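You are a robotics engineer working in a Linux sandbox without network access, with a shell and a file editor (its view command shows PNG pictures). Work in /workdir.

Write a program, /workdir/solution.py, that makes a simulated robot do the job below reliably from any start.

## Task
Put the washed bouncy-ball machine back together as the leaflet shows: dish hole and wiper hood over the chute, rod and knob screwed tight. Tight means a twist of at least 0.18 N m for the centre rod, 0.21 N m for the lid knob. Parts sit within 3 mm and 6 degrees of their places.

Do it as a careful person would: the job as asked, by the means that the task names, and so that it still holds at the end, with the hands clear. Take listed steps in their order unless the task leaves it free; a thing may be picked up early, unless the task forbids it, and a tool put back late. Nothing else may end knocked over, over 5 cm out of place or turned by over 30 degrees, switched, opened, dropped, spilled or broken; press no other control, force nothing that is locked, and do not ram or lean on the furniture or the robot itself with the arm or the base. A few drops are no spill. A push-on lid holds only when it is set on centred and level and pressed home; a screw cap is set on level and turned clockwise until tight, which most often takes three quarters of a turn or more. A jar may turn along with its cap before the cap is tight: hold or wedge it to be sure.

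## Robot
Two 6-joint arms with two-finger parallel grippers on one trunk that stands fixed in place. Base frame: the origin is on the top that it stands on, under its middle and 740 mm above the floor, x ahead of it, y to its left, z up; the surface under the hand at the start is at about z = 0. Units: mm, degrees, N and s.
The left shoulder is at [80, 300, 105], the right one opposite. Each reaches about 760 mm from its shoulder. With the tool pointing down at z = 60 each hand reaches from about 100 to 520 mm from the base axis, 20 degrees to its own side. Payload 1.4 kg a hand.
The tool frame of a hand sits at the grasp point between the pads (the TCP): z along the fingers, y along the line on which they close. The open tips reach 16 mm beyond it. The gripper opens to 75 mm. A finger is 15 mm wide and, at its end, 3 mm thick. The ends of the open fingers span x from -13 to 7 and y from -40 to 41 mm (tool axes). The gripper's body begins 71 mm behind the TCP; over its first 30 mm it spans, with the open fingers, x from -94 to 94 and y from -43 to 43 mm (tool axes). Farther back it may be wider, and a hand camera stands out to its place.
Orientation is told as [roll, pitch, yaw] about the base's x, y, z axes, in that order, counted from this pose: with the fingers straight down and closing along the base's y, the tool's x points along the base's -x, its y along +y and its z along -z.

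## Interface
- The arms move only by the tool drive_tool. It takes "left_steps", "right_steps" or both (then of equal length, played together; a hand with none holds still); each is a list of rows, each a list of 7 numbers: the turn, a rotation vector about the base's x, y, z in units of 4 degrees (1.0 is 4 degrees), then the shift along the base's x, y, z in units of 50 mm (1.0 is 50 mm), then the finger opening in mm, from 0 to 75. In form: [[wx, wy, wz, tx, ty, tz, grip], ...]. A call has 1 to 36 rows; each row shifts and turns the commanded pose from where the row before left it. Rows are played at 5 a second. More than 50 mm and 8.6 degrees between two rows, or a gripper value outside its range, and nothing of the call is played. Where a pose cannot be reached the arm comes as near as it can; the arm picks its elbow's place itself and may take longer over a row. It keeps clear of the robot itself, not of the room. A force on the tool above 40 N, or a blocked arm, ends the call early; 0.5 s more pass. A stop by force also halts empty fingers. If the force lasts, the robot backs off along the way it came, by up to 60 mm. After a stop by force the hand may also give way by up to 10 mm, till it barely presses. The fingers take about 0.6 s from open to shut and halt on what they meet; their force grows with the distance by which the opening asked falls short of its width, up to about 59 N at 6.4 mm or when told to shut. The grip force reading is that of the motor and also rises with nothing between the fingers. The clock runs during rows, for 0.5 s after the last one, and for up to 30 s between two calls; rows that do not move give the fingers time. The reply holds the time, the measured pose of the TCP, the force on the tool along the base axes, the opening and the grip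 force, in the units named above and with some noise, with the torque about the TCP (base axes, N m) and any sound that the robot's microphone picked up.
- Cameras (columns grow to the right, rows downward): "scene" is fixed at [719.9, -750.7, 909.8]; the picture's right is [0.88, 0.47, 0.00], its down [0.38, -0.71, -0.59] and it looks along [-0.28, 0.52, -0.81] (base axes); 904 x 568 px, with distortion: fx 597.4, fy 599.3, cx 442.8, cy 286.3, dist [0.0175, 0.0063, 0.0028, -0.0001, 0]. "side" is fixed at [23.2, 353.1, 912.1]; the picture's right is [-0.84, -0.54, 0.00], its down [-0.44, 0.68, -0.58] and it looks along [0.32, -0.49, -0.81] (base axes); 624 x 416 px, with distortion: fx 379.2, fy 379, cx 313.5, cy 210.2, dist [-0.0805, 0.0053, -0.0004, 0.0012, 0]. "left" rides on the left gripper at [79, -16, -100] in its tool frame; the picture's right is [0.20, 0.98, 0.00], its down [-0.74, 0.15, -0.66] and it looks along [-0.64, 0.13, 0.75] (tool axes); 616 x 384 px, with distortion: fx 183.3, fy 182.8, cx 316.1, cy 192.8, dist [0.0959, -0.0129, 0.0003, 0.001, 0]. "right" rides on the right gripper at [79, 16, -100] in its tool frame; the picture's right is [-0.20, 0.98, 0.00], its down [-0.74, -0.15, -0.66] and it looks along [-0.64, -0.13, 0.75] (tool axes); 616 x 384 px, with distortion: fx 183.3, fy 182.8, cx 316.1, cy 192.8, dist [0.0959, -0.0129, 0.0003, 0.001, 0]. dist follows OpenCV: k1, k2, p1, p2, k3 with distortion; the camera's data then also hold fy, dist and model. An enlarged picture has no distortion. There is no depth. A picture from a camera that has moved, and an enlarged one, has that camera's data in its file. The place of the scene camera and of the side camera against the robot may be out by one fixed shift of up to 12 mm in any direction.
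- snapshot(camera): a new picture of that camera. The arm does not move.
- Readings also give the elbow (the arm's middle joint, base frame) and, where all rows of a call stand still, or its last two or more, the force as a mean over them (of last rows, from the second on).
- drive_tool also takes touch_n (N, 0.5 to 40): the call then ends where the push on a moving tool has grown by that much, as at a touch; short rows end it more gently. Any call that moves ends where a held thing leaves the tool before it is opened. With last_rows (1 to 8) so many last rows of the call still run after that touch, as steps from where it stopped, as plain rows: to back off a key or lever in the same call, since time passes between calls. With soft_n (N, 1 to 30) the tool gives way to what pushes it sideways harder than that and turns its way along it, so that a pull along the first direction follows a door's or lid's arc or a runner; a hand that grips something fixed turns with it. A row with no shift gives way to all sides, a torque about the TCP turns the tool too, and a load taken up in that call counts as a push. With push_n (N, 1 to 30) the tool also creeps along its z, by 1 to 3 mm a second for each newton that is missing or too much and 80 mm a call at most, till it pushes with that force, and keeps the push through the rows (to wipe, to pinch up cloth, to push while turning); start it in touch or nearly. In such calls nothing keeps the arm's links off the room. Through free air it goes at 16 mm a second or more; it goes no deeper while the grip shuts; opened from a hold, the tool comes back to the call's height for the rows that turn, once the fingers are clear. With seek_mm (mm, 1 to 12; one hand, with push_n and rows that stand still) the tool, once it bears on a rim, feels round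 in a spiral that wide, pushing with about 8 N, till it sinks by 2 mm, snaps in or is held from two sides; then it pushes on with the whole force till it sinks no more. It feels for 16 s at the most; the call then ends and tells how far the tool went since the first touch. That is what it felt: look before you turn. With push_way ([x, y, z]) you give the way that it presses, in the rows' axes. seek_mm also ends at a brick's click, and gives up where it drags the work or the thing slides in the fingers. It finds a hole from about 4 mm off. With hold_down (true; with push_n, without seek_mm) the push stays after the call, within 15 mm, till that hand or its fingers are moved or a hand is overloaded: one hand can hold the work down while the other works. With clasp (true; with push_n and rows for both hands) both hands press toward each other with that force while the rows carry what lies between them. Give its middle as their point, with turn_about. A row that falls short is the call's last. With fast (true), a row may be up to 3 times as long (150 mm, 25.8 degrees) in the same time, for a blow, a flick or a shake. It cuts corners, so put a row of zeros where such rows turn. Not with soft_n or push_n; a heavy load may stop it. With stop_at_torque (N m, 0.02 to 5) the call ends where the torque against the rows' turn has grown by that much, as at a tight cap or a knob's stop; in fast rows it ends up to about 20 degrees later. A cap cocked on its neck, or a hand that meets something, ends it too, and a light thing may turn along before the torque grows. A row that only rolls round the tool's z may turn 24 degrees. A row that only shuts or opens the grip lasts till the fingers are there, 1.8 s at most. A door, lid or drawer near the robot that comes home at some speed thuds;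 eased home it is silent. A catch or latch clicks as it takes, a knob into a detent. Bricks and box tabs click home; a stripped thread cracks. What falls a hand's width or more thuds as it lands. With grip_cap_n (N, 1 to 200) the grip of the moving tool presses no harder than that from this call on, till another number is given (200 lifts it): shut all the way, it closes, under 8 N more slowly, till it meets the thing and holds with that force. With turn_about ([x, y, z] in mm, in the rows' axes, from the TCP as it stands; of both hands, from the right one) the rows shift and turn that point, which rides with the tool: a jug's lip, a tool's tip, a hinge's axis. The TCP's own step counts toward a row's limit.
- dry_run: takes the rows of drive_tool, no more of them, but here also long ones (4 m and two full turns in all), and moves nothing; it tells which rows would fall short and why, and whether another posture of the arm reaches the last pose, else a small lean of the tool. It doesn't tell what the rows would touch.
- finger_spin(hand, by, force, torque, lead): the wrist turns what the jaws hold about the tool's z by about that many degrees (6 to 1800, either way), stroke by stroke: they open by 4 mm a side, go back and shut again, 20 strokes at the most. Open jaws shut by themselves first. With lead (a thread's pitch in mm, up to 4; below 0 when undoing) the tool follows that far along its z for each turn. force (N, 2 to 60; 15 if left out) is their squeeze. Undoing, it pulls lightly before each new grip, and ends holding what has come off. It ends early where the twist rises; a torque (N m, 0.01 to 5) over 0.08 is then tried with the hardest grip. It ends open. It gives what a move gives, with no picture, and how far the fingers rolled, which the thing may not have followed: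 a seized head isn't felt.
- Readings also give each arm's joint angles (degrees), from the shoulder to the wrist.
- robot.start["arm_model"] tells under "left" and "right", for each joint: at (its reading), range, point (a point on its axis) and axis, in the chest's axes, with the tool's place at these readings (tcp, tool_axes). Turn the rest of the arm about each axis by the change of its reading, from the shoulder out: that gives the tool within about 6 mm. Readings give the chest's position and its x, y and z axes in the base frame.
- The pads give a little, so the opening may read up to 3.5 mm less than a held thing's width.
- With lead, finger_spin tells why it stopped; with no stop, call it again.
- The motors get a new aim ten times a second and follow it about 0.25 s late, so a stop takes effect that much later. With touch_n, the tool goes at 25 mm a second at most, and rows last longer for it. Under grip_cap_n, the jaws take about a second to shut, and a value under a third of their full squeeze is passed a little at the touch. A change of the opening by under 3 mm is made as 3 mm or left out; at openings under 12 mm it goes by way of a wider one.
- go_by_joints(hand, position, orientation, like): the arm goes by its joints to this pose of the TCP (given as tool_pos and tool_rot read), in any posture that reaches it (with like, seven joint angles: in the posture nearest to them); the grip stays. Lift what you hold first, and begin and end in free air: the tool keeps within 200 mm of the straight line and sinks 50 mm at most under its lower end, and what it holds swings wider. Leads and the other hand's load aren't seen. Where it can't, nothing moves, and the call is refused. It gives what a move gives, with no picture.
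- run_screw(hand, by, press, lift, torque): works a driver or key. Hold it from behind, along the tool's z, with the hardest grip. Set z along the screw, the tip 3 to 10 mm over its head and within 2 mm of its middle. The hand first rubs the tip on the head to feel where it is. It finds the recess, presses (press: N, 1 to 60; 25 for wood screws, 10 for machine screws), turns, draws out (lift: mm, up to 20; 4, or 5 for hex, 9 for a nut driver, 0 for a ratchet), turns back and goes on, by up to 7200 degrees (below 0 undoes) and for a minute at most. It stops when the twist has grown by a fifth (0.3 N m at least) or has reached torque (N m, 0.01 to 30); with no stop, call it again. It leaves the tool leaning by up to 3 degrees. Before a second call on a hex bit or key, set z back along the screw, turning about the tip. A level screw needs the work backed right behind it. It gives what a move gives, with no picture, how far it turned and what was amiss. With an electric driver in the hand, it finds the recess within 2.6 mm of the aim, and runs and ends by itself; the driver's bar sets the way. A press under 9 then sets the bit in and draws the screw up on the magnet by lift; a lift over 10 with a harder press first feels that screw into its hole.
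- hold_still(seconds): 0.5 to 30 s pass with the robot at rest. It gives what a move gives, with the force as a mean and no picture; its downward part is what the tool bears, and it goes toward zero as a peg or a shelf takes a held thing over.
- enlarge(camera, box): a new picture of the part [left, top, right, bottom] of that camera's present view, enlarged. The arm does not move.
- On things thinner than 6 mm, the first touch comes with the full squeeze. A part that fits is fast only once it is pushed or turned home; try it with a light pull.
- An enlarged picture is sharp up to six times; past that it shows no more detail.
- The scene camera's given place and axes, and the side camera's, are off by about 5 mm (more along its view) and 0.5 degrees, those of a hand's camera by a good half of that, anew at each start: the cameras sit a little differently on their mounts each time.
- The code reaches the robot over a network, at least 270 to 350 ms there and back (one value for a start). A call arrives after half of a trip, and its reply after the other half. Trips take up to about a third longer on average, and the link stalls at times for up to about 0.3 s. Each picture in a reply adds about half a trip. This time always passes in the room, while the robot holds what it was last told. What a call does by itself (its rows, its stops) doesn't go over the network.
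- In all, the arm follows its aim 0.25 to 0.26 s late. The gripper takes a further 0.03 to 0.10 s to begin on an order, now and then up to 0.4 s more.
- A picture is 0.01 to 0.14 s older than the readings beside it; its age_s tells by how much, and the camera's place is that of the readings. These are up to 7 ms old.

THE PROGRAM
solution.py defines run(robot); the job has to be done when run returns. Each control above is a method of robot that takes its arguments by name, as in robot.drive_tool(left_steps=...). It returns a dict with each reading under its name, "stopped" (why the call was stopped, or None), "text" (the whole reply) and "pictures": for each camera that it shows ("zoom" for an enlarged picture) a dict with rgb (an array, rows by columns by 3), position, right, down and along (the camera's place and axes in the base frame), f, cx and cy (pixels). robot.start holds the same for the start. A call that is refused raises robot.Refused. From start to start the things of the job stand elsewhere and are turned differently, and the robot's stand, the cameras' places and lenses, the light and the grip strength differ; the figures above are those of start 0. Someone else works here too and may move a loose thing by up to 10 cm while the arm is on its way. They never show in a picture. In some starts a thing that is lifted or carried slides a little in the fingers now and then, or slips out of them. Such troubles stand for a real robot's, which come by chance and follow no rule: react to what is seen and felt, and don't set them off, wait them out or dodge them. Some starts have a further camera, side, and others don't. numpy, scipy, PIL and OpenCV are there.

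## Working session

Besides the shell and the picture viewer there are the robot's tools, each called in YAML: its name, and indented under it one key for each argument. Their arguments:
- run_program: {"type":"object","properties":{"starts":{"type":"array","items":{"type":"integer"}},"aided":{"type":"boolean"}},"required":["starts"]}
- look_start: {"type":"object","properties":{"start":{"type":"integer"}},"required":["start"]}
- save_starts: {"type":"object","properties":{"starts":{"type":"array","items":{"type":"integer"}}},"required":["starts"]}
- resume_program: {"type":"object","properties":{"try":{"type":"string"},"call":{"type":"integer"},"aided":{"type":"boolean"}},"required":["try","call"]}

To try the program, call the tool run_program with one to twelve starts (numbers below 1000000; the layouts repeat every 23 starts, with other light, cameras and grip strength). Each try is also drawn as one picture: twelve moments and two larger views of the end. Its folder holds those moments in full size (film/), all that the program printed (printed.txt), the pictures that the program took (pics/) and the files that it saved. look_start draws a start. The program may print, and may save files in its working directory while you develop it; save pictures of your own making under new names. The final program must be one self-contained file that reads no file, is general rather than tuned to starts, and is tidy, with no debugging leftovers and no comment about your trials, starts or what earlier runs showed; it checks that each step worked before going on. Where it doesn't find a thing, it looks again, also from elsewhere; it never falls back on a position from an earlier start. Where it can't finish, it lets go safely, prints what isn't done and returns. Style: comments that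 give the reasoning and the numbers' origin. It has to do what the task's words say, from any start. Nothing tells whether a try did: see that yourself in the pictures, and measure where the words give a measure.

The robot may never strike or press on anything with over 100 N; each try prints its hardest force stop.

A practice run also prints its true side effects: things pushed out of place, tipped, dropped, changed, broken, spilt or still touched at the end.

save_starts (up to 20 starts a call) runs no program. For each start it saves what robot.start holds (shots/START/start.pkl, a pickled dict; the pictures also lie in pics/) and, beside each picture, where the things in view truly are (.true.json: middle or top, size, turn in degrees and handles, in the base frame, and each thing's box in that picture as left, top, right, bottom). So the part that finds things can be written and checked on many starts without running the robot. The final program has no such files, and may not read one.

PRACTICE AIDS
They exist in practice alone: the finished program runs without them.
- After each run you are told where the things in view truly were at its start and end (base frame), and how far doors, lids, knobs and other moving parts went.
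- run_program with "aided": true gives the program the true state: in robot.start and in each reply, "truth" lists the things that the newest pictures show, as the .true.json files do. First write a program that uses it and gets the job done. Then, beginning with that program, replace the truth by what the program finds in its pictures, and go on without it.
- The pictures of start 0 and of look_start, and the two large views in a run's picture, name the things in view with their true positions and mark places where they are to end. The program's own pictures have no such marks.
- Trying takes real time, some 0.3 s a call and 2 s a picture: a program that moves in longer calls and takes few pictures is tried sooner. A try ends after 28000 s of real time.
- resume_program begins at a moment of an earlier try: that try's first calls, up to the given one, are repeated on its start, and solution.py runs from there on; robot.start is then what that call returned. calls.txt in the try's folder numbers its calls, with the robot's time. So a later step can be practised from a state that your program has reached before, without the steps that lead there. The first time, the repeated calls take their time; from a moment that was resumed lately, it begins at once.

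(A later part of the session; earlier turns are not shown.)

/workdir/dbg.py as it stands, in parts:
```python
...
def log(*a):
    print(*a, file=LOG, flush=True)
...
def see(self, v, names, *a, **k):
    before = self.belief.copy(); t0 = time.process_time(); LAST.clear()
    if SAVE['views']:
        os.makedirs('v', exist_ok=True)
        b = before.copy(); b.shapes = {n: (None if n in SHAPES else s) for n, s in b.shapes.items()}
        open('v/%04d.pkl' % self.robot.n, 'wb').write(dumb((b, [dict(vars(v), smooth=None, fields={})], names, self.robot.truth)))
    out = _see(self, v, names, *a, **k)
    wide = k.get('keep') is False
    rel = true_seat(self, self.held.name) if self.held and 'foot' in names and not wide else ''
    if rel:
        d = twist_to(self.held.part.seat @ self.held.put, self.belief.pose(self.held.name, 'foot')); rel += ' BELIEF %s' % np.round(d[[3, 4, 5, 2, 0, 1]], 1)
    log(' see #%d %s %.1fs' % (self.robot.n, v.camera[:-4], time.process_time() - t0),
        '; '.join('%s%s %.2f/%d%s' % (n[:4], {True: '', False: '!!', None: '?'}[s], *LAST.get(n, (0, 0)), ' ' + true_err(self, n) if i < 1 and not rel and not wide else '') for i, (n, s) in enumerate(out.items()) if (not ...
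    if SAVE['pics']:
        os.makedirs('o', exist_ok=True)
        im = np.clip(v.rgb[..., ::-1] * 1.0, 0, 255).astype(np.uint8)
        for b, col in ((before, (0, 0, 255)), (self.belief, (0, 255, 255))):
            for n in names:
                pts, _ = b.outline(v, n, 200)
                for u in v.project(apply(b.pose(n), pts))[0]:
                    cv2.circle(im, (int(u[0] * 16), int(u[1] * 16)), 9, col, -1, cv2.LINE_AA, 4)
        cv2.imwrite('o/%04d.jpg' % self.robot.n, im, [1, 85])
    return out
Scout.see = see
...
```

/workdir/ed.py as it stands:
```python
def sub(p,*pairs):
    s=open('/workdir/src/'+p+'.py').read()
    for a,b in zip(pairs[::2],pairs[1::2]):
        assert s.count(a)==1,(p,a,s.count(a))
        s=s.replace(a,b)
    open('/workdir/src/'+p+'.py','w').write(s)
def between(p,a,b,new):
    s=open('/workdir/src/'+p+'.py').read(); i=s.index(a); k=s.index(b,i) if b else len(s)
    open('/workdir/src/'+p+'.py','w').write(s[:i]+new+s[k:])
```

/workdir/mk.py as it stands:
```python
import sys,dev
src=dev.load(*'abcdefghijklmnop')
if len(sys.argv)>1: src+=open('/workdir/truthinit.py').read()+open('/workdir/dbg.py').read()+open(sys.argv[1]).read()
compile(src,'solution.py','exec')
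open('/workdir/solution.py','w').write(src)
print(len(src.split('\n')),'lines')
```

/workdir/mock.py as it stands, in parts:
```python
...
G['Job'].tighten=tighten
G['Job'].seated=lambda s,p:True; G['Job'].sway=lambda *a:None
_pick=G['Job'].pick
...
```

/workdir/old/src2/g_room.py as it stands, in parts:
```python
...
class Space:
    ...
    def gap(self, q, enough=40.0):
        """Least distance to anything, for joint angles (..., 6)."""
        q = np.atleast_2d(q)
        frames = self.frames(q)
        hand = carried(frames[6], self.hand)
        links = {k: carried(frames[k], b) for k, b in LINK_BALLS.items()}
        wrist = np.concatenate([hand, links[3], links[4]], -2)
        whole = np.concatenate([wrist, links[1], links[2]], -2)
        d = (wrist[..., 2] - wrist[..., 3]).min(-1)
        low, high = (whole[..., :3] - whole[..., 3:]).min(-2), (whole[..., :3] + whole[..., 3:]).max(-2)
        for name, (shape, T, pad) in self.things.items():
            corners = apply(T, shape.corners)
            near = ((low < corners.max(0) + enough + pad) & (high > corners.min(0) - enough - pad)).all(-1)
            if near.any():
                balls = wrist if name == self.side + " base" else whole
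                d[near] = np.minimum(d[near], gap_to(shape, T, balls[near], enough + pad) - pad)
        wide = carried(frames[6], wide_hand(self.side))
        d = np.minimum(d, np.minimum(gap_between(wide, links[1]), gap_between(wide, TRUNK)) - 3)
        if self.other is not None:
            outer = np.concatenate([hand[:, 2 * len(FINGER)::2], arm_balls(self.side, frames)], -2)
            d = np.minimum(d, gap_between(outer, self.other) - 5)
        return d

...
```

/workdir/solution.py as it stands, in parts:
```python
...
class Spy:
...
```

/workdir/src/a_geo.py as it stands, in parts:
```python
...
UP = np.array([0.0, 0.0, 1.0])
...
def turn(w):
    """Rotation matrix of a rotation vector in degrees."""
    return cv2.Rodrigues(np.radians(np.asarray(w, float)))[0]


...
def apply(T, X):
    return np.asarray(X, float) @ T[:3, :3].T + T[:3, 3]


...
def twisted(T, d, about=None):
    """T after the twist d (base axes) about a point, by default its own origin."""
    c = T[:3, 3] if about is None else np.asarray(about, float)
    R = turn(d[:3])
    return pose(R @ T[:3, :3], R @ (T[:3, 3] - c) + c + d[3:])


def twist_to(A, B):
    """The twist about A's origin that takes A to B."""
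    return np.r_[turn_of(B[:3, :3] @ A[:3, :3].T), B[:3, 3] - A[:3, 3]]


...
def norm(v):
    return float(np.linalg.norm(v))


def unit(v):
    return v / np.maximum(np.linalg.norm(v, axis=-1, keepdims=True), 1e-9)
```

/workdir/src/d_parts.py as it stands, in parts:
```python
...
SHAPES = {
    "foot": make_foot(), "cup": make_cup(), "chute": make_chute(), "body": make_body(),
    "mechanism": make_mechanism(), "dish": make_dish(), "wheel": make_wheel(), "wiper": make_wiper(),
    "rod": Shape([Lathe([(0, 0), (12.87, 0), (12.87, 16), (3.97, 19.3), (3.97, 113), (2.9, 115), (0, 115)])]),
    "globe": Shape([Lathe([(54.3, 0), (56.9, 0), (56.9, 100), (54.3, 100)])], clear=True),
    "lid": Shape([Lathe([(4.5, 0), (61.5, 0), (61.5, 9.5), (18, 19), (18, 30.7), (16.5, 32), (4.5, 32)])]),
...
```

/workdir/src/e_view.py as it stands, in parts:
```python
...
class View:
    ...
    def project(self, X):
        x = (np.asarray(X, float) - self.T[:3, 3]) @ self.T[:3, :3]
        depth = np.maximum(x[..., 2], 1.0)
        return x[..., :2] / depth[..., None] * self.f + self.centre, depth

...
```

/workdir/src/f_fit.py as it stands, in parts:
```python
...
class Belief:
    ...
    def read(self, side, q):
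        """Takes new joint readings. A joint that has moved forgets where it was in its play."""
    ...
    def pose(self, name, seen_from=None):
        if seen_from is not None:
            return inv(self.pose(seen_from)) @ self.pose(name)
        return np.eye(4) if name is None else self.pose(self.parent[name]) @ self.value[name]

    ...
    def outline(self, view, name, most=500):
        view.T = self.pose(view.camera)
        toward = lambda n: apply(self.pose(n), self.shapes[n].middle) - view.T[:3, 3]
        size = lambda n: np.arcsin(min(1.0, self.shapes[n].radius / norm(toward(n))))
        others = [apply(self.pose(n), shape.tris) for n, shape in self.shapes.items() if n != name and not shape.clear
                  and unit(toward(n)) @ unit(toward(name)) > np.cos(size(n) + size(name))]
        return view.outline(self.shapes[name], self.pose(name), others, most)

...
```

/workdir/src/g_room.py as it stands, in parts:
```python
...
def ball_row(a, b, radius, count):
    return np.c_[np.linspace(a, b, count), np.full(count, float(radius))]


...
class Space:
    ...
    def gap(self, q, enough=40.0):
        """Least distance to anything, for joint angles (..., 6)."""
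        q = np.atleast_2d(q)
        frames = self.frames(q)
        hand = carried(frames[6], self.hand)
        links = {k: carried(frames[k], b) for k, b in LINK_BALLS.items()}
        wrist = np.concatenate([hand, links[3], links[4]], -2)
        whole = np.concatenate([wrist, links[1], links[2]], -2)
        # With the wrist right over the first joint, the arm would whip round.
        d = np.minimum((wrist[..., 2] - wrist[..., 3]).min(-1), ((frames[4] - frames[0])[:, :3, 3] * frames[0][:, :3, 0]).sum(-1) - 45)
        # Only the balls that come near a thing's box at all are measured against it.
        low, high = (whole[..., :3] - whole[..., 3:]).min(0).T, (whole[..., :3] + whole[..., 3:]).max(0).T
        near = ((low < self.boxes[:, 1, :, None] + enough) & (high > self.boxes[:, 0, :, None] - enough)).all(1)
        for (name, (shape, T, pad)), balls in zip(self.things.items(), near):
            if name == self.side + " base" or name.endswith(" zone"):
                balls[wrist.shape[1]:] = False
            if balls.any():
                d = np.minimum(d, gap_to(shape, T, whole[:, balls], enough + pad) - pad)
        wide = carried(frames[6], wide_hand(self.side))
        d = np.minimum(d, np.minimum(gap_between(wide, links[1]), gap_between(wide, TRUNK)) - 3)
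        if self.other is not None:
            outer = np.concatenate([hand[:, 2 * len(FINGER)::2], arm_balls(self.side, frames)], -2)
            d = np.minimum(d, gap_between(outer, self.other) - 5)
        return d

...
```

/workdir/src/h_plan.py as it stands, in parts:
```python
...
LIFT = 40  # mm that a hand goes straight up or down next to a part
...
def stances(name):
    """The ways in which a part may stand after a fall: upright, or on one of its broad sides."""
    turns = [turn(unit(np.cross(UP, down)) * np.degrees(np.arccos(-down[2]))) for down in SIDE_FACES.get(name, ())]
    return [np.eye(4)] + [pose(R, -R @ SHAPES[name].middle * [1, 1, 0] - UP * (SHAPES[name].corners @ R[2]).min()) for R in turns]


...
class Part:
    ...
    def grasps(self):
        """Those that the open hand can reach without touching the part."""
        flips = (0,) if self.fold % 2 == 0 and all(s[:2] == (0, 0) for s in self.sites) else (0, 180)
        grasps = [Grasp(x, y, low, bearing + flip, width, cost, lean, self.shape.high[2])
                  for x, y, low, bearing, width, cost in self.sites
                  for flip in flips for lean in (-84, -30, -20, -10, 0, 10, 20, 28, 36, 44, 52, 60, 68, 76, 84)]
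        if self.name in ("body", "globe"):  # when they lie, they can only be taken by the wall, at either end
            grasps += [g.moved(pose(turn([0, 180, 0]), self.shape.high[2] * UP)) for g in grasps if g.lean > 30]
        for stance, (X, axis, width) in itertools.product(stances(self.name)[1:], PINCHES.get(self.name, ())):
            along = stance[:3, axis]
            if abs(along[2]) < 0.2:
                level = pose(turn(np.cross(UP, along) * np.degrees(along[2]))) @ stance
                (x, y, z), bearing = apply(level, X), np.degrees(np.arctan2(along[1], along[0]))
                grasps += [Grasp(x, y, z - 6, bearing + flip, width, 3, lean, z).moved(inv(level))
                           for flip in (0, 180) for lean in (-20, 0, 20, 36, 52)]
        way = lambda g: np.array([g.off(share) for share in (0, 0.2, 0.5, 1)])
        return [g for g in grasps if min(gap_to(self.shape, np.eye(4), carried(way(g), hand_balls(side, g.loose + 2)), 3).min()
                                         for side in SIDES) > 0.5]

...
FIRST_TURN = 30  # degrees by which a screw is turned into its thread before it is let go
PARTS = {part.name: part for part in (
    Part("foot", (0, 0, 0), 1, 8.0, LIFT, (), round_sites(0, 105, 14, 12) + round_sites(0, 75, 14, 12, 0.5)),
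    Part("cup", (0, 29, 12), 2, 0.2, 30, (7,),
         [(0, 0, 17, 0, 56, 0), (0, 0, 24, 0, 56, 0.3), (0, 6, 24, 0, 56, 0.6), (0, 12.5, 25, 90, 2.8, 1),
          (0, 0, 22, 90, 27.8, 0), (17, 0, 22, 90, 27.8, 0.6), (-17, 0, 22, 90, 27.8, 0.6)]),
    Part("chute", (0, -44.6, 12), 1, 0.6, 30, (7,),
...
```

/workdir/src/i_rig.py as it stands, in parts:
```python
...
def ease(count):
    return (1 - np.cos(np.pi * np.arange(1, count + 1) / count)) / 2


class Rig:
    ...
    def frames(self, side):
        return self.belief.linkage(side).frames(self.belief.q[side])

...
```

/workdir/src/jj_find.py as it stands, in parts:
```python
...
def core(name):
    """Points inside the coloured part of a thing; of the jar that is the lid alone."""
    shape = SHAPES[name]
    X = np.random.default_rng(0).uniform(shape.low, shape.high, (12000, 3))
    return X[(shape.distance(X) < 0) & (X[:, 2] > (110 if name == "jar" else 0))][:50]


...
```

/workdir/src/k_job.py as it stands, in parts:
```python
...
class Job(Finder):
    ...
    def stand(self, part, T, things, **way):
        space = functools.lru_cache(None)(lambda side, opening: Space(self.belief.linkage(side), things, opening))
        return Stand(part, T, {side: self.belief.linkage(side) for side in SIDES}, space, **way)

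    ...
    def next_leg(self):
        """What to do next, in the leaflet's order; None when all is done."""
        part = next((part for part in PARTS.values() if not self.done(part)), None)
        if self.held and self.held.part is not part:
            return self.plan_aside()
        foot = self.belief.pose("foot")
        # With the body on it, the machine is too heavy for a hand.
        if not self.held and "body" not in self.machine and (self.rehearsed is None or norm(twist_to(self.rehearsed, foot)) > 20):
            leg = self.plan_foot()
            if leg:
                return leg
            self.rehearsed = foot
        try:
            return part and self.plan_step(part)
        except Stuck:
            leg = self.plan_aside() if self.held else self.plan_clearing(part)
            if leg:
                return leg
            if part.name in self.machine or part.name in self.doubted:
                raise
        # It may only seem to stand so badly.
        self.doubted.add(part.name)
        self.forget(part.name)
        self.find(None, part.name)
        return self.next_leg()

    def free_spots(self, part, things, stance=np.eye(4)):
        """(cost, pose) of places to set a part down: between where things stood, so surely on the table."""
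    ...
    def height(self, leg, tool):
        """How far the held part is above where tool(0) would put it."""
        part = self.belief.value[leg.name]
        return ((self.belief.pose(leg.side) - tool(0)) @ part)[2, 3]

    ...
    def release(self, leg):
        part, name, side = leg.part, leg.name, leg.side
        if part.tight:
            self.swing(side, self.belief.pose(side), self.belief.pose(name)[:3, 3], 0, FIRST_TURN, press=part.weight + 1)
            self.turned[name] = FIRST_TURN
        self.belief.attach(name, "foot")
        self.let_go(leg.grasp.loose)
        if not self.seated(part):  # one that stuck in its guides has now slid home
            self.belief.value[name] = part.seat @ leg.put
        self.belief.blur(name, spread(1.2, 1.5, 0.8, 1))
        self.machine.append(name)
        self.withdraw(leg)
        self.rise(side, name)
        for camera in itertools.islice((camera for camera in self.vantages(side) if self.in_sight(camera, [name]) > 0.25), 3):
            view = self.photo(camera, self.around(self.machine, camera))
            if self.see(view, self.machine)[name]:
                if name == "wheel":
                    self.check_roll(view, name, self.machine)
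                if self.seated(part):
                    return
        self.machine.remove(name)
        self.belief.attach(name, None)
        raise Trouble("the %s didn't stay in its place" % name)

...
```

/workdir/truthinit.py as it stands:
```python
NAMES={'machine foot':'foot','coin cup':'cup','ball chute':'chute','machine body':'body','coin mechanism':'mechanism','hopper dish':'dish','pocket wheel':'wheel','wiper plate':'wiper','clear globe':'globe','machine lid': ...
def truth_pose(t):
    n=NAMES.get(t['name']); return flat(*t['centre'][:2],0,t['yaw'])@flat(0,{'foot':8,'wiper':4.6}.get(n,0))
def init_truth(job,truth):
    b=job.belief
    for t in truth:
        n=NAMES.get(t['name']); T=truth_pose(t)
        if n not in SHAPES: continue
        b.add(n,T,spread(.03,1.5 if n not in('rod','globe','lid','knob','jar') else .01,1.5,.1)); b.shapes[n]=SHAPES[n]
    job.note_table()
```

```bash
cd /workdir; cat > /tmp/t.py <<'EOF'
exec(open('ed.py').read())
sub('h_plan','bearing + flip, width, 3, lean, z)','bearing + flip, width, 6, lean, z)')
EOF
python3 - < /tmp/t.py; awk 'length>128 {print FILENAME": "FNR": "$0}' src/*.py
cat > prog_part.py <<'EOF'
_nl = Job.next_leg
def next_leg2(self):
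    if 'mechanism' in self.machine: return None
    return _nl(self)
Job.next_leg = next_leg2
EOF
python3 - <<'EOF'
s=open('/workdir/dbg.py').read()
s=s.replace("""    log(' see #%d %s %.1fs' % (self.robot.n, v.camera[:-4], time.process_time() - t0),""","""    log(' see #%d %s %.1fs' % (self.robot.n, '+'.join(w.camera[:-4] for w in (v, *k.get('more', ()))), time.process_time() - t0),""")
s=s.replace("""[dict(vars(v), smooth=None, fields={})], names""","""[dict(vars(w), smooth=None, fields={}) for w in (v, *k.get('more', ()))], names""")
s=s.replace("""        im = np.clip(v.rgb[..., ::-1] * 1.0, 0, 255).astype(np.uint8)
        for b, col in ((before, (0, 0, 255)), (self.belief, (0, 255, 255))):
            for n in names:
                pts, _ = b.outline(v, n, 200)
                for u in v.project(apply(b.pose(n), pts))[0]:
                    cv2.circle(im, (int(u[0] * 16), int(u[1] * 16)), 9, col, -1, cv2.LINE_AA, 4)
        cv2.imwrite('o/%04d.jpg' % self.robot.n, im, [1, 85])
""","""        for i, w in enumerate((v, *k.get('more', ()))):
            im = np.clip(w.rgb[..., ::-1] * 1.0, 0, 255).astype(np.uint8)
            for b, col in ((before, (0, 0, 255)), (self.belief, (0, 255, 255))):
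                for n in names:
                    pts, _ = b.outline(w, n, 200)
                    for u in w.project(apply(b.pose(n), pts))[0]:
                        cv2.circle(im, (int(u[0] * 16), int(u[1] * 16)), 9, col, -1, cv2.LINE_AA, 4)
            cv2.imwrite('o/%04d%s.jpg' % (self.robot.n, 'abc'[i - 1] if i else ''), im, [1, 85])
""")
open('/workdir/dbg.py','w').write(s)
EOF
python3 mk.py prog_full.py; time timeout 500 python3 mock.py 13 2>&1 | tail -5
```

```text
src/g_room.py: 30:     palm = [ball_row((-80, y, -74), (-2, y, -74), 14, 6) for y in (-30, -10, 10, 30)] + [ball_row((-3, -30, -90), (-3, 30, -90), 14, 4)]
src/g_room.py: 92: TRUNK = np.vstack([ball_row((-21, 0, 0), (-21, 0, 600), 15, 20)] + [ball_row(b * [1, 1, 0], b + 4 * UP, 57, 4) for b in BASE.values()])
src/g_room.py: 116:         d = np.minimum((wrist[..., 2] - wrist[..., 3]).min(-1), ((frames[4] - frames[0])[:, :3, 3] * frames[0][:, :3, 0]).sum(-1) - 45)
src/g_room.py: 150:             way = np.array([flat(*c + t * (d - c)) for c, d in zip(corners, corners[1:]) for t in ease(int(norm(d - c) / 4) + 2)])
src/h_plan.py: 22:     return [np.eye(4)] + [pose(R, -R @ SHAPES[name].middle * [1, 1, 0] - UP * (SHAPES[name].corners @ R[2]).min()) for R in turns]
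src/i_rig.py: 161:             balls.append(hand[np.linalg.norm(hand[:, :3] - view.T[:3, 3], axis=1) > hand[:, 3] + 65])  # not the camera's bracket
src/k_job.py: 20:         self.turned = {name: 0.0 for name, part in PARTS.items() if part.tight}  # degrees by which the hand has turned each screw
src/k_job.py: 31:         return self.stand(part, foot @ part.seat, things, lift=part.over, sweep=FIRST_TURN if part.tight else 0, opening="loose")
src/k_job.py: 36:         top = part.over - at[2] if norm(at[:2]) < 40 else LIFT - apply(self.belief.pose(part.name), part.shape.corners)[:, 2].min()
src/k_job.py: 175:                 ends += [(cost, self.stand(part, T, things)) for cost, T in sorted(self.free_spots(part, things, stance), key=handy)[:60]]
src/k_job.py: 214:         if not self.held and "body" not in self.machine and (self.rehearsed is None or norm(twist_to(self.rehearsed, foot)) > 20):
src/k_job.py: 348:         way = [twisted(T, s * np.array([0, 0, 1.5 * np.sin(0.6 * b), radius * np.cos(b), radius * np.sin(b), 0]), (T @ part)[:3, 3])
src/k_job.py: 481:         axis = lambda: apply(self.belief.pose("foot"), [*self.belief.value[name][:2, 3], part.seat[2, 3] - part.thread + left()])
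2665 lines
ERR TypeError: <lambda>() got an unexpected keyword argument 'short'
real	1m3.818s
user	1m7.617s
sys	0m3.969s
```

```bash
cd /workdir; grep -n "seated" mock.py; sed -i 's/lambda self, *part *:/lambda self,part,short=0:/; s/lambda self,p:/lambda self,p,short=0:/; s/lambda s,p:/lambda s,p,short=0:/' mock.py; grep -n "seated\|\.see\b\|see=" mock.py | cut -c1-220
cat > /tmp/t.py <<'EOF'
exec(open('ed.py').read())
sub('g_room','''    palm = [ball_row((-80, y, -74), (-2, y, -74), 14, 6) for y in (-30, -10, 10, 30)] + [ball_row((-3, -30, -90), (-3, 30, -90), 14, 4)]
''','''    palm = [ball_row((-80, y, -74), (-2, y, -74), 14, 6) for y in (-30, -10, 10, 30)]
    palm.append(ball_row((-3, -30, -90), (-3, 30, -90), 14, 4))
''','''TRUNK = np.vstack([ball_row((-21, 0, 0), (-21, 0, 600), 15, 20)] + [ball_row(''','''TRUNK = np.vstack([ball_row((-21, 0, 0), (-21, 0, 600), 15, 20)]
                  + [ball_row(''',
'''        # With the wrist right over the first joint, the arm would whip round.
        d = np.minimum((wrist[..., 2] - wrist[..., 3]).min(-1), ((frames[4] - frames[0])[:, :3, 3] * frames[0][:, :3, 0]).sum(-1) - 45)
''','''        d = (wrist[..., 2] - wrist[..., 3]).min(-1)
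        # With the wrist right over the first joint, the arm would whip round.
        d = np.minimum(d, ((frames[4] - frames[0])[:, :3, 3] * frames[0][:, :3, 0]).sum(-1) - 45)
''','''for c, d in zip(corners, corners[1:]) for t in ease(int(norm(d - c) / 4) + 2)])''','''for c, d in zip(corners, corners[1:])
                            for t in ease(int(norm(d - c) / 4) + 2)])''')
sub('h_plan','''    turns = [turn(unit(np.cross(UP, down))''','''    shape = SHAPES[name]
    turns = [turn(unit(np.cross(UP, down))''','-R @ SHAPES[name].middle * [1, 1, 0] - UP * (SHAPES[name].corners @ R[2])','-R @ shape.middle * [1, 1, 0] - UP * (shape.corners @ R[2])')
sub('i_rig','''            balls.append(hand[np.linalg.norm(hand[:, :3] - view.T[:3, 3], axis=1) > hand[:, 3] + 65])  # not the camera's bracket
''','''            # A camera's own bracket hides nothing.
            balls.append(hand[np.linalg.norm(hand[:, :3] - view.T[:3, 3], axis=1) > hand[:, 3] + 65])
''')
sub('k_job','''{name: 0.0 for name, part in PARTS.items() if part.tight}  # degrees by which the hand has turned each screw''','''{}  # degrees by which the hand has turned each screw''',
'''        return self.stand(part, foot @ part.seat, things, lift=part.over, sweep=FIRST_TURN if part.tight else 0, opening="loose")
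''','''        sweep = FIRST_TURN if part.tight else 0
        return self.stand(part, foot @ part.seat, things, lift=part.over, sweep=sweep, opening="loose")
''','''        top = part.over - at[2] if norm(at[:2]) < 40 else LIFT - apply(self.belief.pose(part.name), part.shape.corners)[:, 2].min()
        return max(top, 5.0)
''','''        bottom = apply(self.belief.pose(part.name), part.shape.corners)[:, 2].min()
        return max(part.over - at[2] if norm(at[:2]) < 40 else LIFT - bottom, 5.0)
''','''                ends += [(cost, self.stand(part, T, things)) for cost, T in sorted(self.free_spots(part, things, stance), key=handy)[:60]]
''','''                spots = sorted(self.free_spots(part, things, stance), key=handy)[:60]
                ends += [(cost, self.stand(part, T, things)) for cost, T in spots]
''','''        # With the body on it, the machine is too heavy for a hand.
        if not self.held and "body" not in self.machine and (self.rehearsed is None or norm(twist_to(self.rehearsed, foot)) > 20):
''','''        rehearsed = self.rehearsed is not None and norm(twist_to(self.rehearsed, foot)) < 20
        # With the body on it, the machine is too heavy for a hand.
        if not (rehearsed or self.held or "body" in self.machine):
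''','''        way = [twisted(T, s * np.array([0, 0, 1.5 * np.sin(0.6 * b), radius * np.cos(b), radius * np.sin(b), 0]), (T @ part)[:3, 3])
               for s, b in zip(size, a)]
''','''        twists = size[:, None] * np.c_[0 * t, 0 * t, 1.5 * np.sin(0.6 * a), radius * np.cos(a), radius * np.sin(a), 0 * t]
        way = [twisted(T, twist, (T @ part)[:3, 3]) for twist in twists]
''','''        axis = lambda: apply(self.belief.pose("foot"), [*self.belief.value[name][:2, 3], part.seat[2, 3] - part.thread + left()])
''','''        height = lambda: part.seat[2, 3] - part.thread + left()
        axis = lambda: apply(self.belief.pose("foot"), [*self.belief.value[name][:2, 3], height()])
''')
sub('jj_find','''            self.machine.append(name)
        elif''','''            self.machine.append(name)
        elif''')
EOF
python3 - < /tmp/t.py; grep -n "turned" src/*.py
```

```text
48:G['Job'].seated=lambda s,p:True; G['Job'].sway=lambda *a:None
48:G['Job'].seated=lambda s,p,short=0:True; G['Job'].sway=lambda *a:None
src/c_shape.py:38:    """A closed outline of (radius, z) corners, turned about the z axis."""
src/h_plan.py:101:FIRST_TURN = 30  # degrees by which a screw is turned into its thread before it is let go
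src/h_plan.py:181:    """One carry: the arm, the grasp, how the part is turned for it at either end, and the spot on the
src/j_room.py:13:    """An arm folded up high over its base, turned that far toward its own side."""
src/jj_find.py:161:        """Fits of a part at T and turned by quarters; some show their way round only by a hole or a slot."""
src/jj_find.py:196:        """A picture that holds a thing in any of these poses, and if it is turned round or a little off."""
src/k_job.py:20:        self.turned = {}  # degrees by which the hand has turned each screw
src/k_job.py:422:            self.turned[name] = FIRST_TURN
src/k_job.py:513:            last = self.turned[name] > 360 * (part.thread / PITCH - 1) or left() < 0.5
src/k_job.py:516:            self.turned[name] += sweep if last and STALL in twists[-1:] else yaw_of(tool() @ inv(self.belief.pose(side)))
src/k_job.py:520:            if (self.turned[name] > 360 * (part.thread / PITCH + 0.5) and len(recent) == 16
```

```bash
cd /workdir; sed -i 's/self.turned = {}  # degrees/self.turned = dict.fromkeys(PARTS, 0.0)  # degrees/' src/k_job.py; python3 mk.py prog_full.py; time timeout 560 python3 mock.py 13 2>&1 | tail -5
```

```text
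2675 lines
The rod holds a twist of 0.50 N m.
The knob holds a twist of 0.50 N m.
The machine is together, with rod and knob tight.
real	6m35.225s
user	6m41.424s
sys	0m51.714s
```

```bash
cd /workdir; python3 mk.py prog_part.py
```

```text
2638 lines
```

run_program:
  starts: [161,156,154]
  aided: true

```text
start 161: the program crashed; ended at 0 s after 0 calls; force stops 0; side effects: none; picture: runs/030_start161/film.png
truly, at the start (base frame, mm): machine foot middle [286.0, -188.0, 82.0], turned -118.0 degrees; coin cup middle [470.0, -169.0, 18.0], turned 143.0 degrees; ball chute middle [107.0, 50.0, 17.0], turned 13.0 degrees; machine body middle [481.0, 120.0, 50.0], turned 76.0 degrees; coin mechanism middle [367.0, -2.0, 27.0], turned 115.0 degrees; hopper dish middle [238.0, 179.0, 19.0], turned 71.0 degrees; pocket wheel middle [403.0, -331.0, 12.0], turned -37.0 degrees; wiper plate middle [510.0, -249.0, 12.0], turned -28.0 degrees; clear globe middle [682.0, -430.0, 50.0], turned -133.0 degrees; machine lid middle [516.0, -527.0, 16.0], turned -61.0 degrees; centre rod middle [643.0, -337.0, 58.0], turned -29.0 degrees; lid knob middle [579.0, -350.0, 10.0], turned -34.0 degrees; sealed jar of bouncy balls middle [346.0, 389.0, 61.0], turned -45.0 degrees
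truly, at the end (base frame, mm): machine foot middle [286.0, -188.0, 82.0], turned -118.0 degrees; coin cup middle [470.0, -169.0, 18.0], turned 143.0 degrees; ball chute middle [107.0, 50.0, 17.0], turned 13.0 degrees; machine body middle [481.0, 120.0, 50.0], turned 76.0 degrees; coin mechanism middle [367.0, -2.0, 27.0], turned 115.0 degrees; hopper dish middle [238.0, 179.0, 19.0], turned 71.0 degrees; pocket wheel middle [403.0, -331.0, 12.0], turned -37.0 degrees; wiper plate middle [510.0, -249.0, 12.0], turned -28.0 degrees; clear globe middle [682.0, -430.0, 50.0], turned -133.0 degrees; machine lid middle [516.0, -527.0, 16.0], turned -61.0 degrees; centre rod middle [643.0, -337.0, 58.0], turned -29.0 degrees; lid knob middle [579.0, -350.0, 10.0], turned -34.0 degrees; sealed jar of bouncy balls middle [346.0, 389.0, 61.0], turned -45.0 degrees
Traceback (most recent call last):
  File "solution.py", line 2484, in run
    job.survey()
    ~~~~~~~~~~^^
  File "solution.py", line 2575, in g
    log('>> %s #%d' % (name, self.robot.n), *[getattr(x, 'name', None) or (x if isinstance(x, str) else '') for x in a])
        ~~~~~~~~~~~~^~~~~~~~~~~~~~~~~~~~~~
TypeError: %d format: a real number is required, not function

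start 156: the program crashed; ended at 0 s after 0 calls; force stops 0; side effects: none; picture: runs/030_start156/film.png
truly, at the start (base frame, mm): machine foot middle [297.0, -220.0, 82.0], turned -90.0 degrees; coin cup middle [374.0, -76.0, 18.0], turned 33.0 degrees; ball chute middle [129.0, -221.0, 17.0], turned -72.0 degrees; machine body middle [529.0, 0.0, 50.0], turned 158.0 degrees; coin mechanism middle [239.0, -99.0, 27.0], turned -23.0 degrees; hopper dish middle [148.0, 127.0, 19.0], turned 91.0 degrees; pocket wheel middle [501.0, -238.0, 12.0], turned 180.0 degrees; wiper plate middle [410.0, -383.0, 12.0], turned -66.0 degrees; clear globe middle [183.0, -604.0, 50.0], turned 124.0 degrees; machine lid middle [232.0, -381.0, 16.0], turned -5.0 degrees; centre rod middle [339.0, -534.0, 58.0], turned -77.0 degrees; lid knob middle [412.0, -457.0, 10.0], turned -86.0 degrees; sealed jar of bouncy balls middle [670.0, 180.0, 61.0], turned -90.0 degrees; ball machine leaflet middle [620.0, -570.0, 133.0], turned -85.0 degrees; red tape gun middle [229.0, 654.0, 29.0], turned 10.0 degrees
truly, at the end (base frame, mm): machine foot middle [297.0, -220.0, 82.0], turned -90.0 degrees; coin cup middle [374.0, -76.0, 18.0], turned 33.0 degrees; ball chute middle [129.0, -221.0, 17.0], turned -72.0 degrees; machine body middle [529.0, 0.0, 50.0], turned 158.0 degrees; coin mechanism middle [239.0, -99.0, 27.0], turned -23.0 degrees; hopper dish middle [148.0, 127.0, 19.0], turned 91.0 degrees; pocket wheel middle [501.0, -238.0, 12.0], turned 180.0 degrees; wiper plate middle [410.0, -383.0, 12.0], turned -66.0 degrees; clear globe middle [183.0, -604.0, 50.0], turned 124.0 degrees; machine lid middle [232.0, -381.0, 16.0], turned -5.0 degrees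; centre rod middle [339.0, -534.0, 58.0], turned -77.0 degrees; lid knob middle [412.0, -457.0, 10.0], turned -86.0 degrees; sealed jar of bouncy balls middle [670.0, 180.0, 61.0], turned -90.0 degrees; ball machine leaflet middle [620.0, -570.0, 133.0], turned -85.0 degrees; red tape gun middle [229.0, 654.0, 29.0], turned 10.0 degrees
Traceback (most recent call last):
  File "solution.py", line 2484, in run
    job.survey()
    ~~~~~~~~~~^^
  File "solution.py", line 2575, in g
    log('>> %s #%d' % (name, self.robot.n), *[getattr(x, 'name', None) or (x if isinstance(x, str) else '') for x in a])
        ~~~~~~~~~~~~^~~~~~~~~~~~~~~~~~~~~~
TypeError: %d format: a real number is required, not function

start 154: the program crashed; ended at 0 s after 0 calls; force stops 0; side effects: none; picture: runs/030_start154/film.png
truly, at the start (base frame, mm): machine foot middle [344.0, -49.0, 82.0], turned 100.0 degrees; coin cup middle [375.0, 96.0, 18.0], turned -21.0 degrees; ball chute middle [555.0, 93.0, 17.0], turned 143.0 degrees; machine body middle [538.0, 237.0, 50.0], turned 103.0 degrees; coin mechanism middle [516.0, -1.0, 27.0], turned 152.0 degrees; hopper dish middle [205.0, 129.0, 19.0], turned 72.0 degrees; pocket wheel middle [234.0, -283.0, 12.0], turned -94.0 degrees; wiper plate middle [369.0, -270.0, 12.0], turned 156.0 degrees; clear globe middle [370.0, -565.0, 50.0], turned -109.0 degrees; machine lid middle [143.0, -496.0, 16.0], turned 43.0 degrees; centre rod middle [498.0, -279.0, 58.0], turned -87.0 degrees; lid knob middle [268.0, -432.0, 10.0], turned -95.0 degrees; ball machine leaflet middle [644.0, -347.0, 133.0], turned -92.0 degrees; sealed jar of bouncy balls middle [670.0, 280.0, 61.0], turned -90.0 degrees
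truly, at the end (base frame, mm): machine foot middle [344.0, -49.0, 82.0], turned 100.0 degrees; coin cup middle [375.0, 96.0, 18.0], turned -21.0 degrees; ball chute middle [555.0, 93.0, 17.0], turned 143.0 degrees; machine body middle [538.0, 237.0, 50.0], turned 103.0 degrees; coin mechanism middle [516.0, -1.0, 27.0], turned 152.0 degrees; hopper dish middle [205.0, 129.0, 19.0], turned 72.0 degrees; pocket wheel middle [234.0, -283.0, 12.0], turned -94.0 degrees; wiper plate middle [369.0, -270.0, 12.0], turned 156.0 degrees; clear globe middle [370.0, -565.0, 50.0], turned -109.0 degrees; machine lid middle [143.0, -496.0, 16.0], turned 43.0 degrees; centre rod middle [498.0, -279.0, 58.0], turned -87.0 degrees; lid knob middle [268.0, -432.0, 10.0], turned -95.0 degrees; ball machine leaflet middle [644.0, -347.0, 133.0], turned -92.0 degrees; sealed jar of bouncy balls middle [670.0, 280.0, 61.0], turned -90.0 degrees
Traceback (most recent call last):
  File "solution.py", line 2484, in run
    job.survey()
    ~~~~~~~~~~^^
  File "solution.py", line 2575, in g
    log('>> %s #%d' % (name, self.robot.n), *[getattr(x, 'name', None) or (x if isinstance(x, str) else '') for x in a])
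        ~~~~~~~~~~~~^~~~~~~~~~~~~~~~~~~~~~
TypeError: %d format: a real number is required, not function
```

```bash
cd /workdir; cp prog_part.py /tmp/pp.py; cat prog_full.py /tmp/pp.py > prog_part.py; echo "Job.settle = lambda self: None" >> prog_part.py; python3 mk.py prog_part.py; grep -c "Spy(robot)" solution.py
```

```text
2681 lines
1
```

run_program:
  starts: [161,156,154]
  aided: true

```text
start 161: the program ran to its end; ended at 698 s after 299 calls; force stops 0; side effects: none; picture: runs/031_start161/film.png
truly, at the start (base frame, mm): machine foot middle [286.0, -188.0, 82.0], turned -118.0 degrees; coin cup middle [470.0, -169.0, 18.0], turned 143.0 degrees; ball chute middle [107.0, 50.0, 17.0], turned 13.0 degrees; machine body middle [481.0, 120.0, 50.0], turned 76.0 degrees; coin mechanism middle [367.0, -2.0, 27.0], turned 115.0 degrees; hopper dish middle [238.0, 179.0, 19.0], turned 71.0 degrees; pocket wheel middle [403.0, -331.0, 12.0], turned -37.0 degrees; wiper plate middle [510.0, -249.0, 12.0], turned -28.0 degrees; clear globe middle [682.0, -430.0, 50.0], turned -133.0 degrees; machine lid middle [516.0, -527.0, 16.0], turned -61.0 degrees; centre rod middle [643.0, -337.0, 58.0], turned -29.0 degrees; lid knob middle [579.0, -350.0, 10.0], turned -34.0 degrees; sealed jar of bouncy balls middle [346.0, 389.0, 61.0], turned -45.0 degrees
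truly, at the end (base frame, mm): machine foot middle [286.0, -188.0, 82.0], turned -118.0 degrees; coin cup middle [318.0, -206.0, 30.0], turned 62.0 degrees; ball chute middle [252.0, -170.0, 29.0], turned -118.0 degrees; machine body middle [292.0, -192.0, 62.0], turned -118.0 degrees; coin mechanism middle [244.0, -166.0, 83.0], turned -118.0 degrees; hopper dish middle [238.0, 179.0, 19.0], turned 71.0 degrees; pocket wheel middle [403.0, -331.0, 12.0], turned -37.0 degrees; wiper plate middle [510.0, -249.0, 12.0], turned -28.0 degrees; clear globe middle [682.0, -430.0, 50.0], turned -133.0 degrees; machine lid middle [516.0, -527.0, 16.0], turned -61.0 degrees; centre rod middle [643.0, -337.0, 58.0], turned -29.0 degrees; lid knob middle [579.0, -350.0, 10.0], turned -34.0 degrees; sealed jar of bouncy balls middle [346.0, 389.0, 61.0], turned -45.0 degrees
Not done: dish, wheel, wiper, rod, globe, lid, knob

start 156: the program ran to its end; ended at 679 s after 276 calls; force stops 0; side effects: none; picture: runs/031_start156/film.png
truly, at the start (base frame, mm): machine foot middle [297.0, -220.0, 82.0], turned -90.0 degrees; coin cup middle [374.0, -76.0, 18.0], turned 33.0 degrees; ball chute middle [129.0, -221.0, 17.0], turned -72.0 degrees; machine body middle [529.0, 0.0, 50.0], turned 158.0 degrees; coin mechanism middle [239.0, -99.0, 27.0], turned -23.0 degrees; hopper dish middle [148.0, 127.0, 19.0], turned 91.0 degrees; pocket wheel middle [501.0, -238.0, 12.0], turned 180.0 degrees; wiper plate middle [410.0, -383.0, 12.0], turned -66.0 degrees; clear globe middle [183.0, -604.0, 50.0], turned 124.0 degrees; machine lid middle [232.0, -381.0, 16.0], turned -5.0 degrees; centre rod middle [339.0, -534.0, 58.0], turned -77.0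 degrees; lid knob middle [412.0, -457.0, 10.0], turned -86.0 degrees; sealed jar of bouncy balls middle [670.0, 180.0, 61.0], turned -90.0 degrees; ball machine leaflet middle [620.0, -570.0, 133.0], turned -85.0 degrees; red tape gun middle [229.0, 654.0, 29.0], turned 10.0 degrees
truly, at the end (base frame, mm): machine foot middle [297.0, -220.0, 82.0], turned -90.0 degrees; coin cup middle [334.0, -220.0, 30.0], turned -90.0 degrees; ball chute middle [259.0, -220.0, 29.0], turned -90.0 degrees; machine body middle [305.0, -220.0, 62.0], turned -90.0 degrees; coin mechanism middle [250.0, -219.0, 83.0], turned -90.0 degrees; hopper dish middle [148.0, 127.0, 19.0], turned 91.0 degrees; pocket wheel middle [501.0, -238.0, 12.0], turned 180.0 degrees; wiper plate middle [410.0, -383.0, 12.0], turned -66.0 degrees; clear globe middle [183.0, -604.0, 50.0], turned 124.0 degrees; machine lid middle [232.0, -381.0, 16.0], turned -5.0 degrees; centre rod middle [339.0, -534.0, 58.0], turned -77.0 degrees; lid knob middle [412.0, -457.0, 10.0], turned -86.0 degrees; red tape gun middle [229.0, 654.0, 29.0], turned 10.0 degrees
Not done: dish, wheel, wiper, rod, globe, lid, knob

start 154: the program ran to its end; ended at 667 s after 264 calls; force stops 0; side effects: none; picture: runs/031_start154/film.png
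truly, at the start (base frame, mm): machine foot middle [344.0, -49.0, 82.0], turned 100.0 degrees; coin cup middle [375.0, 96.0, 18.0], turned -21.0 degrees; ball chute middle [555.0, 93.0, 17.0], turned 143.0 degrees; machine body middle [538.0, 237.0, 50.0], turned 103.0 degrees; coin mechanism middle [516.0, -1.0, 27.0], turned 152.0 degrees; hopper dish middle [205.0, 129.0, 19.0], turned 72.0 degrees; pocket wheel middle [234.0, -283.0, 12.0], turned -94.0 degrees; wiper plate middle [369.0, -270.0, 12.0], turned 156.0 degrees; clear globe middle [370.0, -565.0, 50.0], turned -109.0 degrees; machine lid middle [143.0, -496.0, 16.0], turned 43.0 degrees; centre rod middle [498.0, -279.0, 58.0], turned -87.0 degrees; lid knob middle [268.0, -432.0, 10.0], turned -95.0 degrees; ball machine leaflet middle [644.0, -347.0, 133.0], turned -92.0 degrees; sealed jar of bouncy balls middle [670.0, 280.0, 61.0], turned -90.0 degrees
truly, at the end (base frame, mm): machine foot middle [344.0, -48.0, 82.0], turned 100.0 degrees; coin cup middle [307.0, -54.0, 30.0], turned -80.0 degrees; ball chute middle [381.0, -42.0, 29.0], turned 100.0 degrees; machine body middle [335.0, -50.0, 62.0], turned 100.0 degrees; coin mechanism middle [390.0, -40.0, 83.0], turned 100.0 degrees; hopper dish middle [205.0, 129.0, 19.0], turned 72.0 degrees; pocket wheel middle [234.0, -283.0, 12.0], turned -94.0 degrees; wiper plate middle [369.0, -270.0, 12.0], turned 156.0 degrees; clear globe middle [370.0, -565.0, 50.0], turned -109.0 degrees; machine lid middle [143.0, -496.0, 16.0], turned 43.0 degrees; centre rod middle [498.0, -279.0, 58.0], turned -87.0 degrees; lid knob middle [268.0, -432.0, 10.0], turned -95.0 degrees
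Not done: dish, wheel, wiper, rod, globe, lid, knob
```

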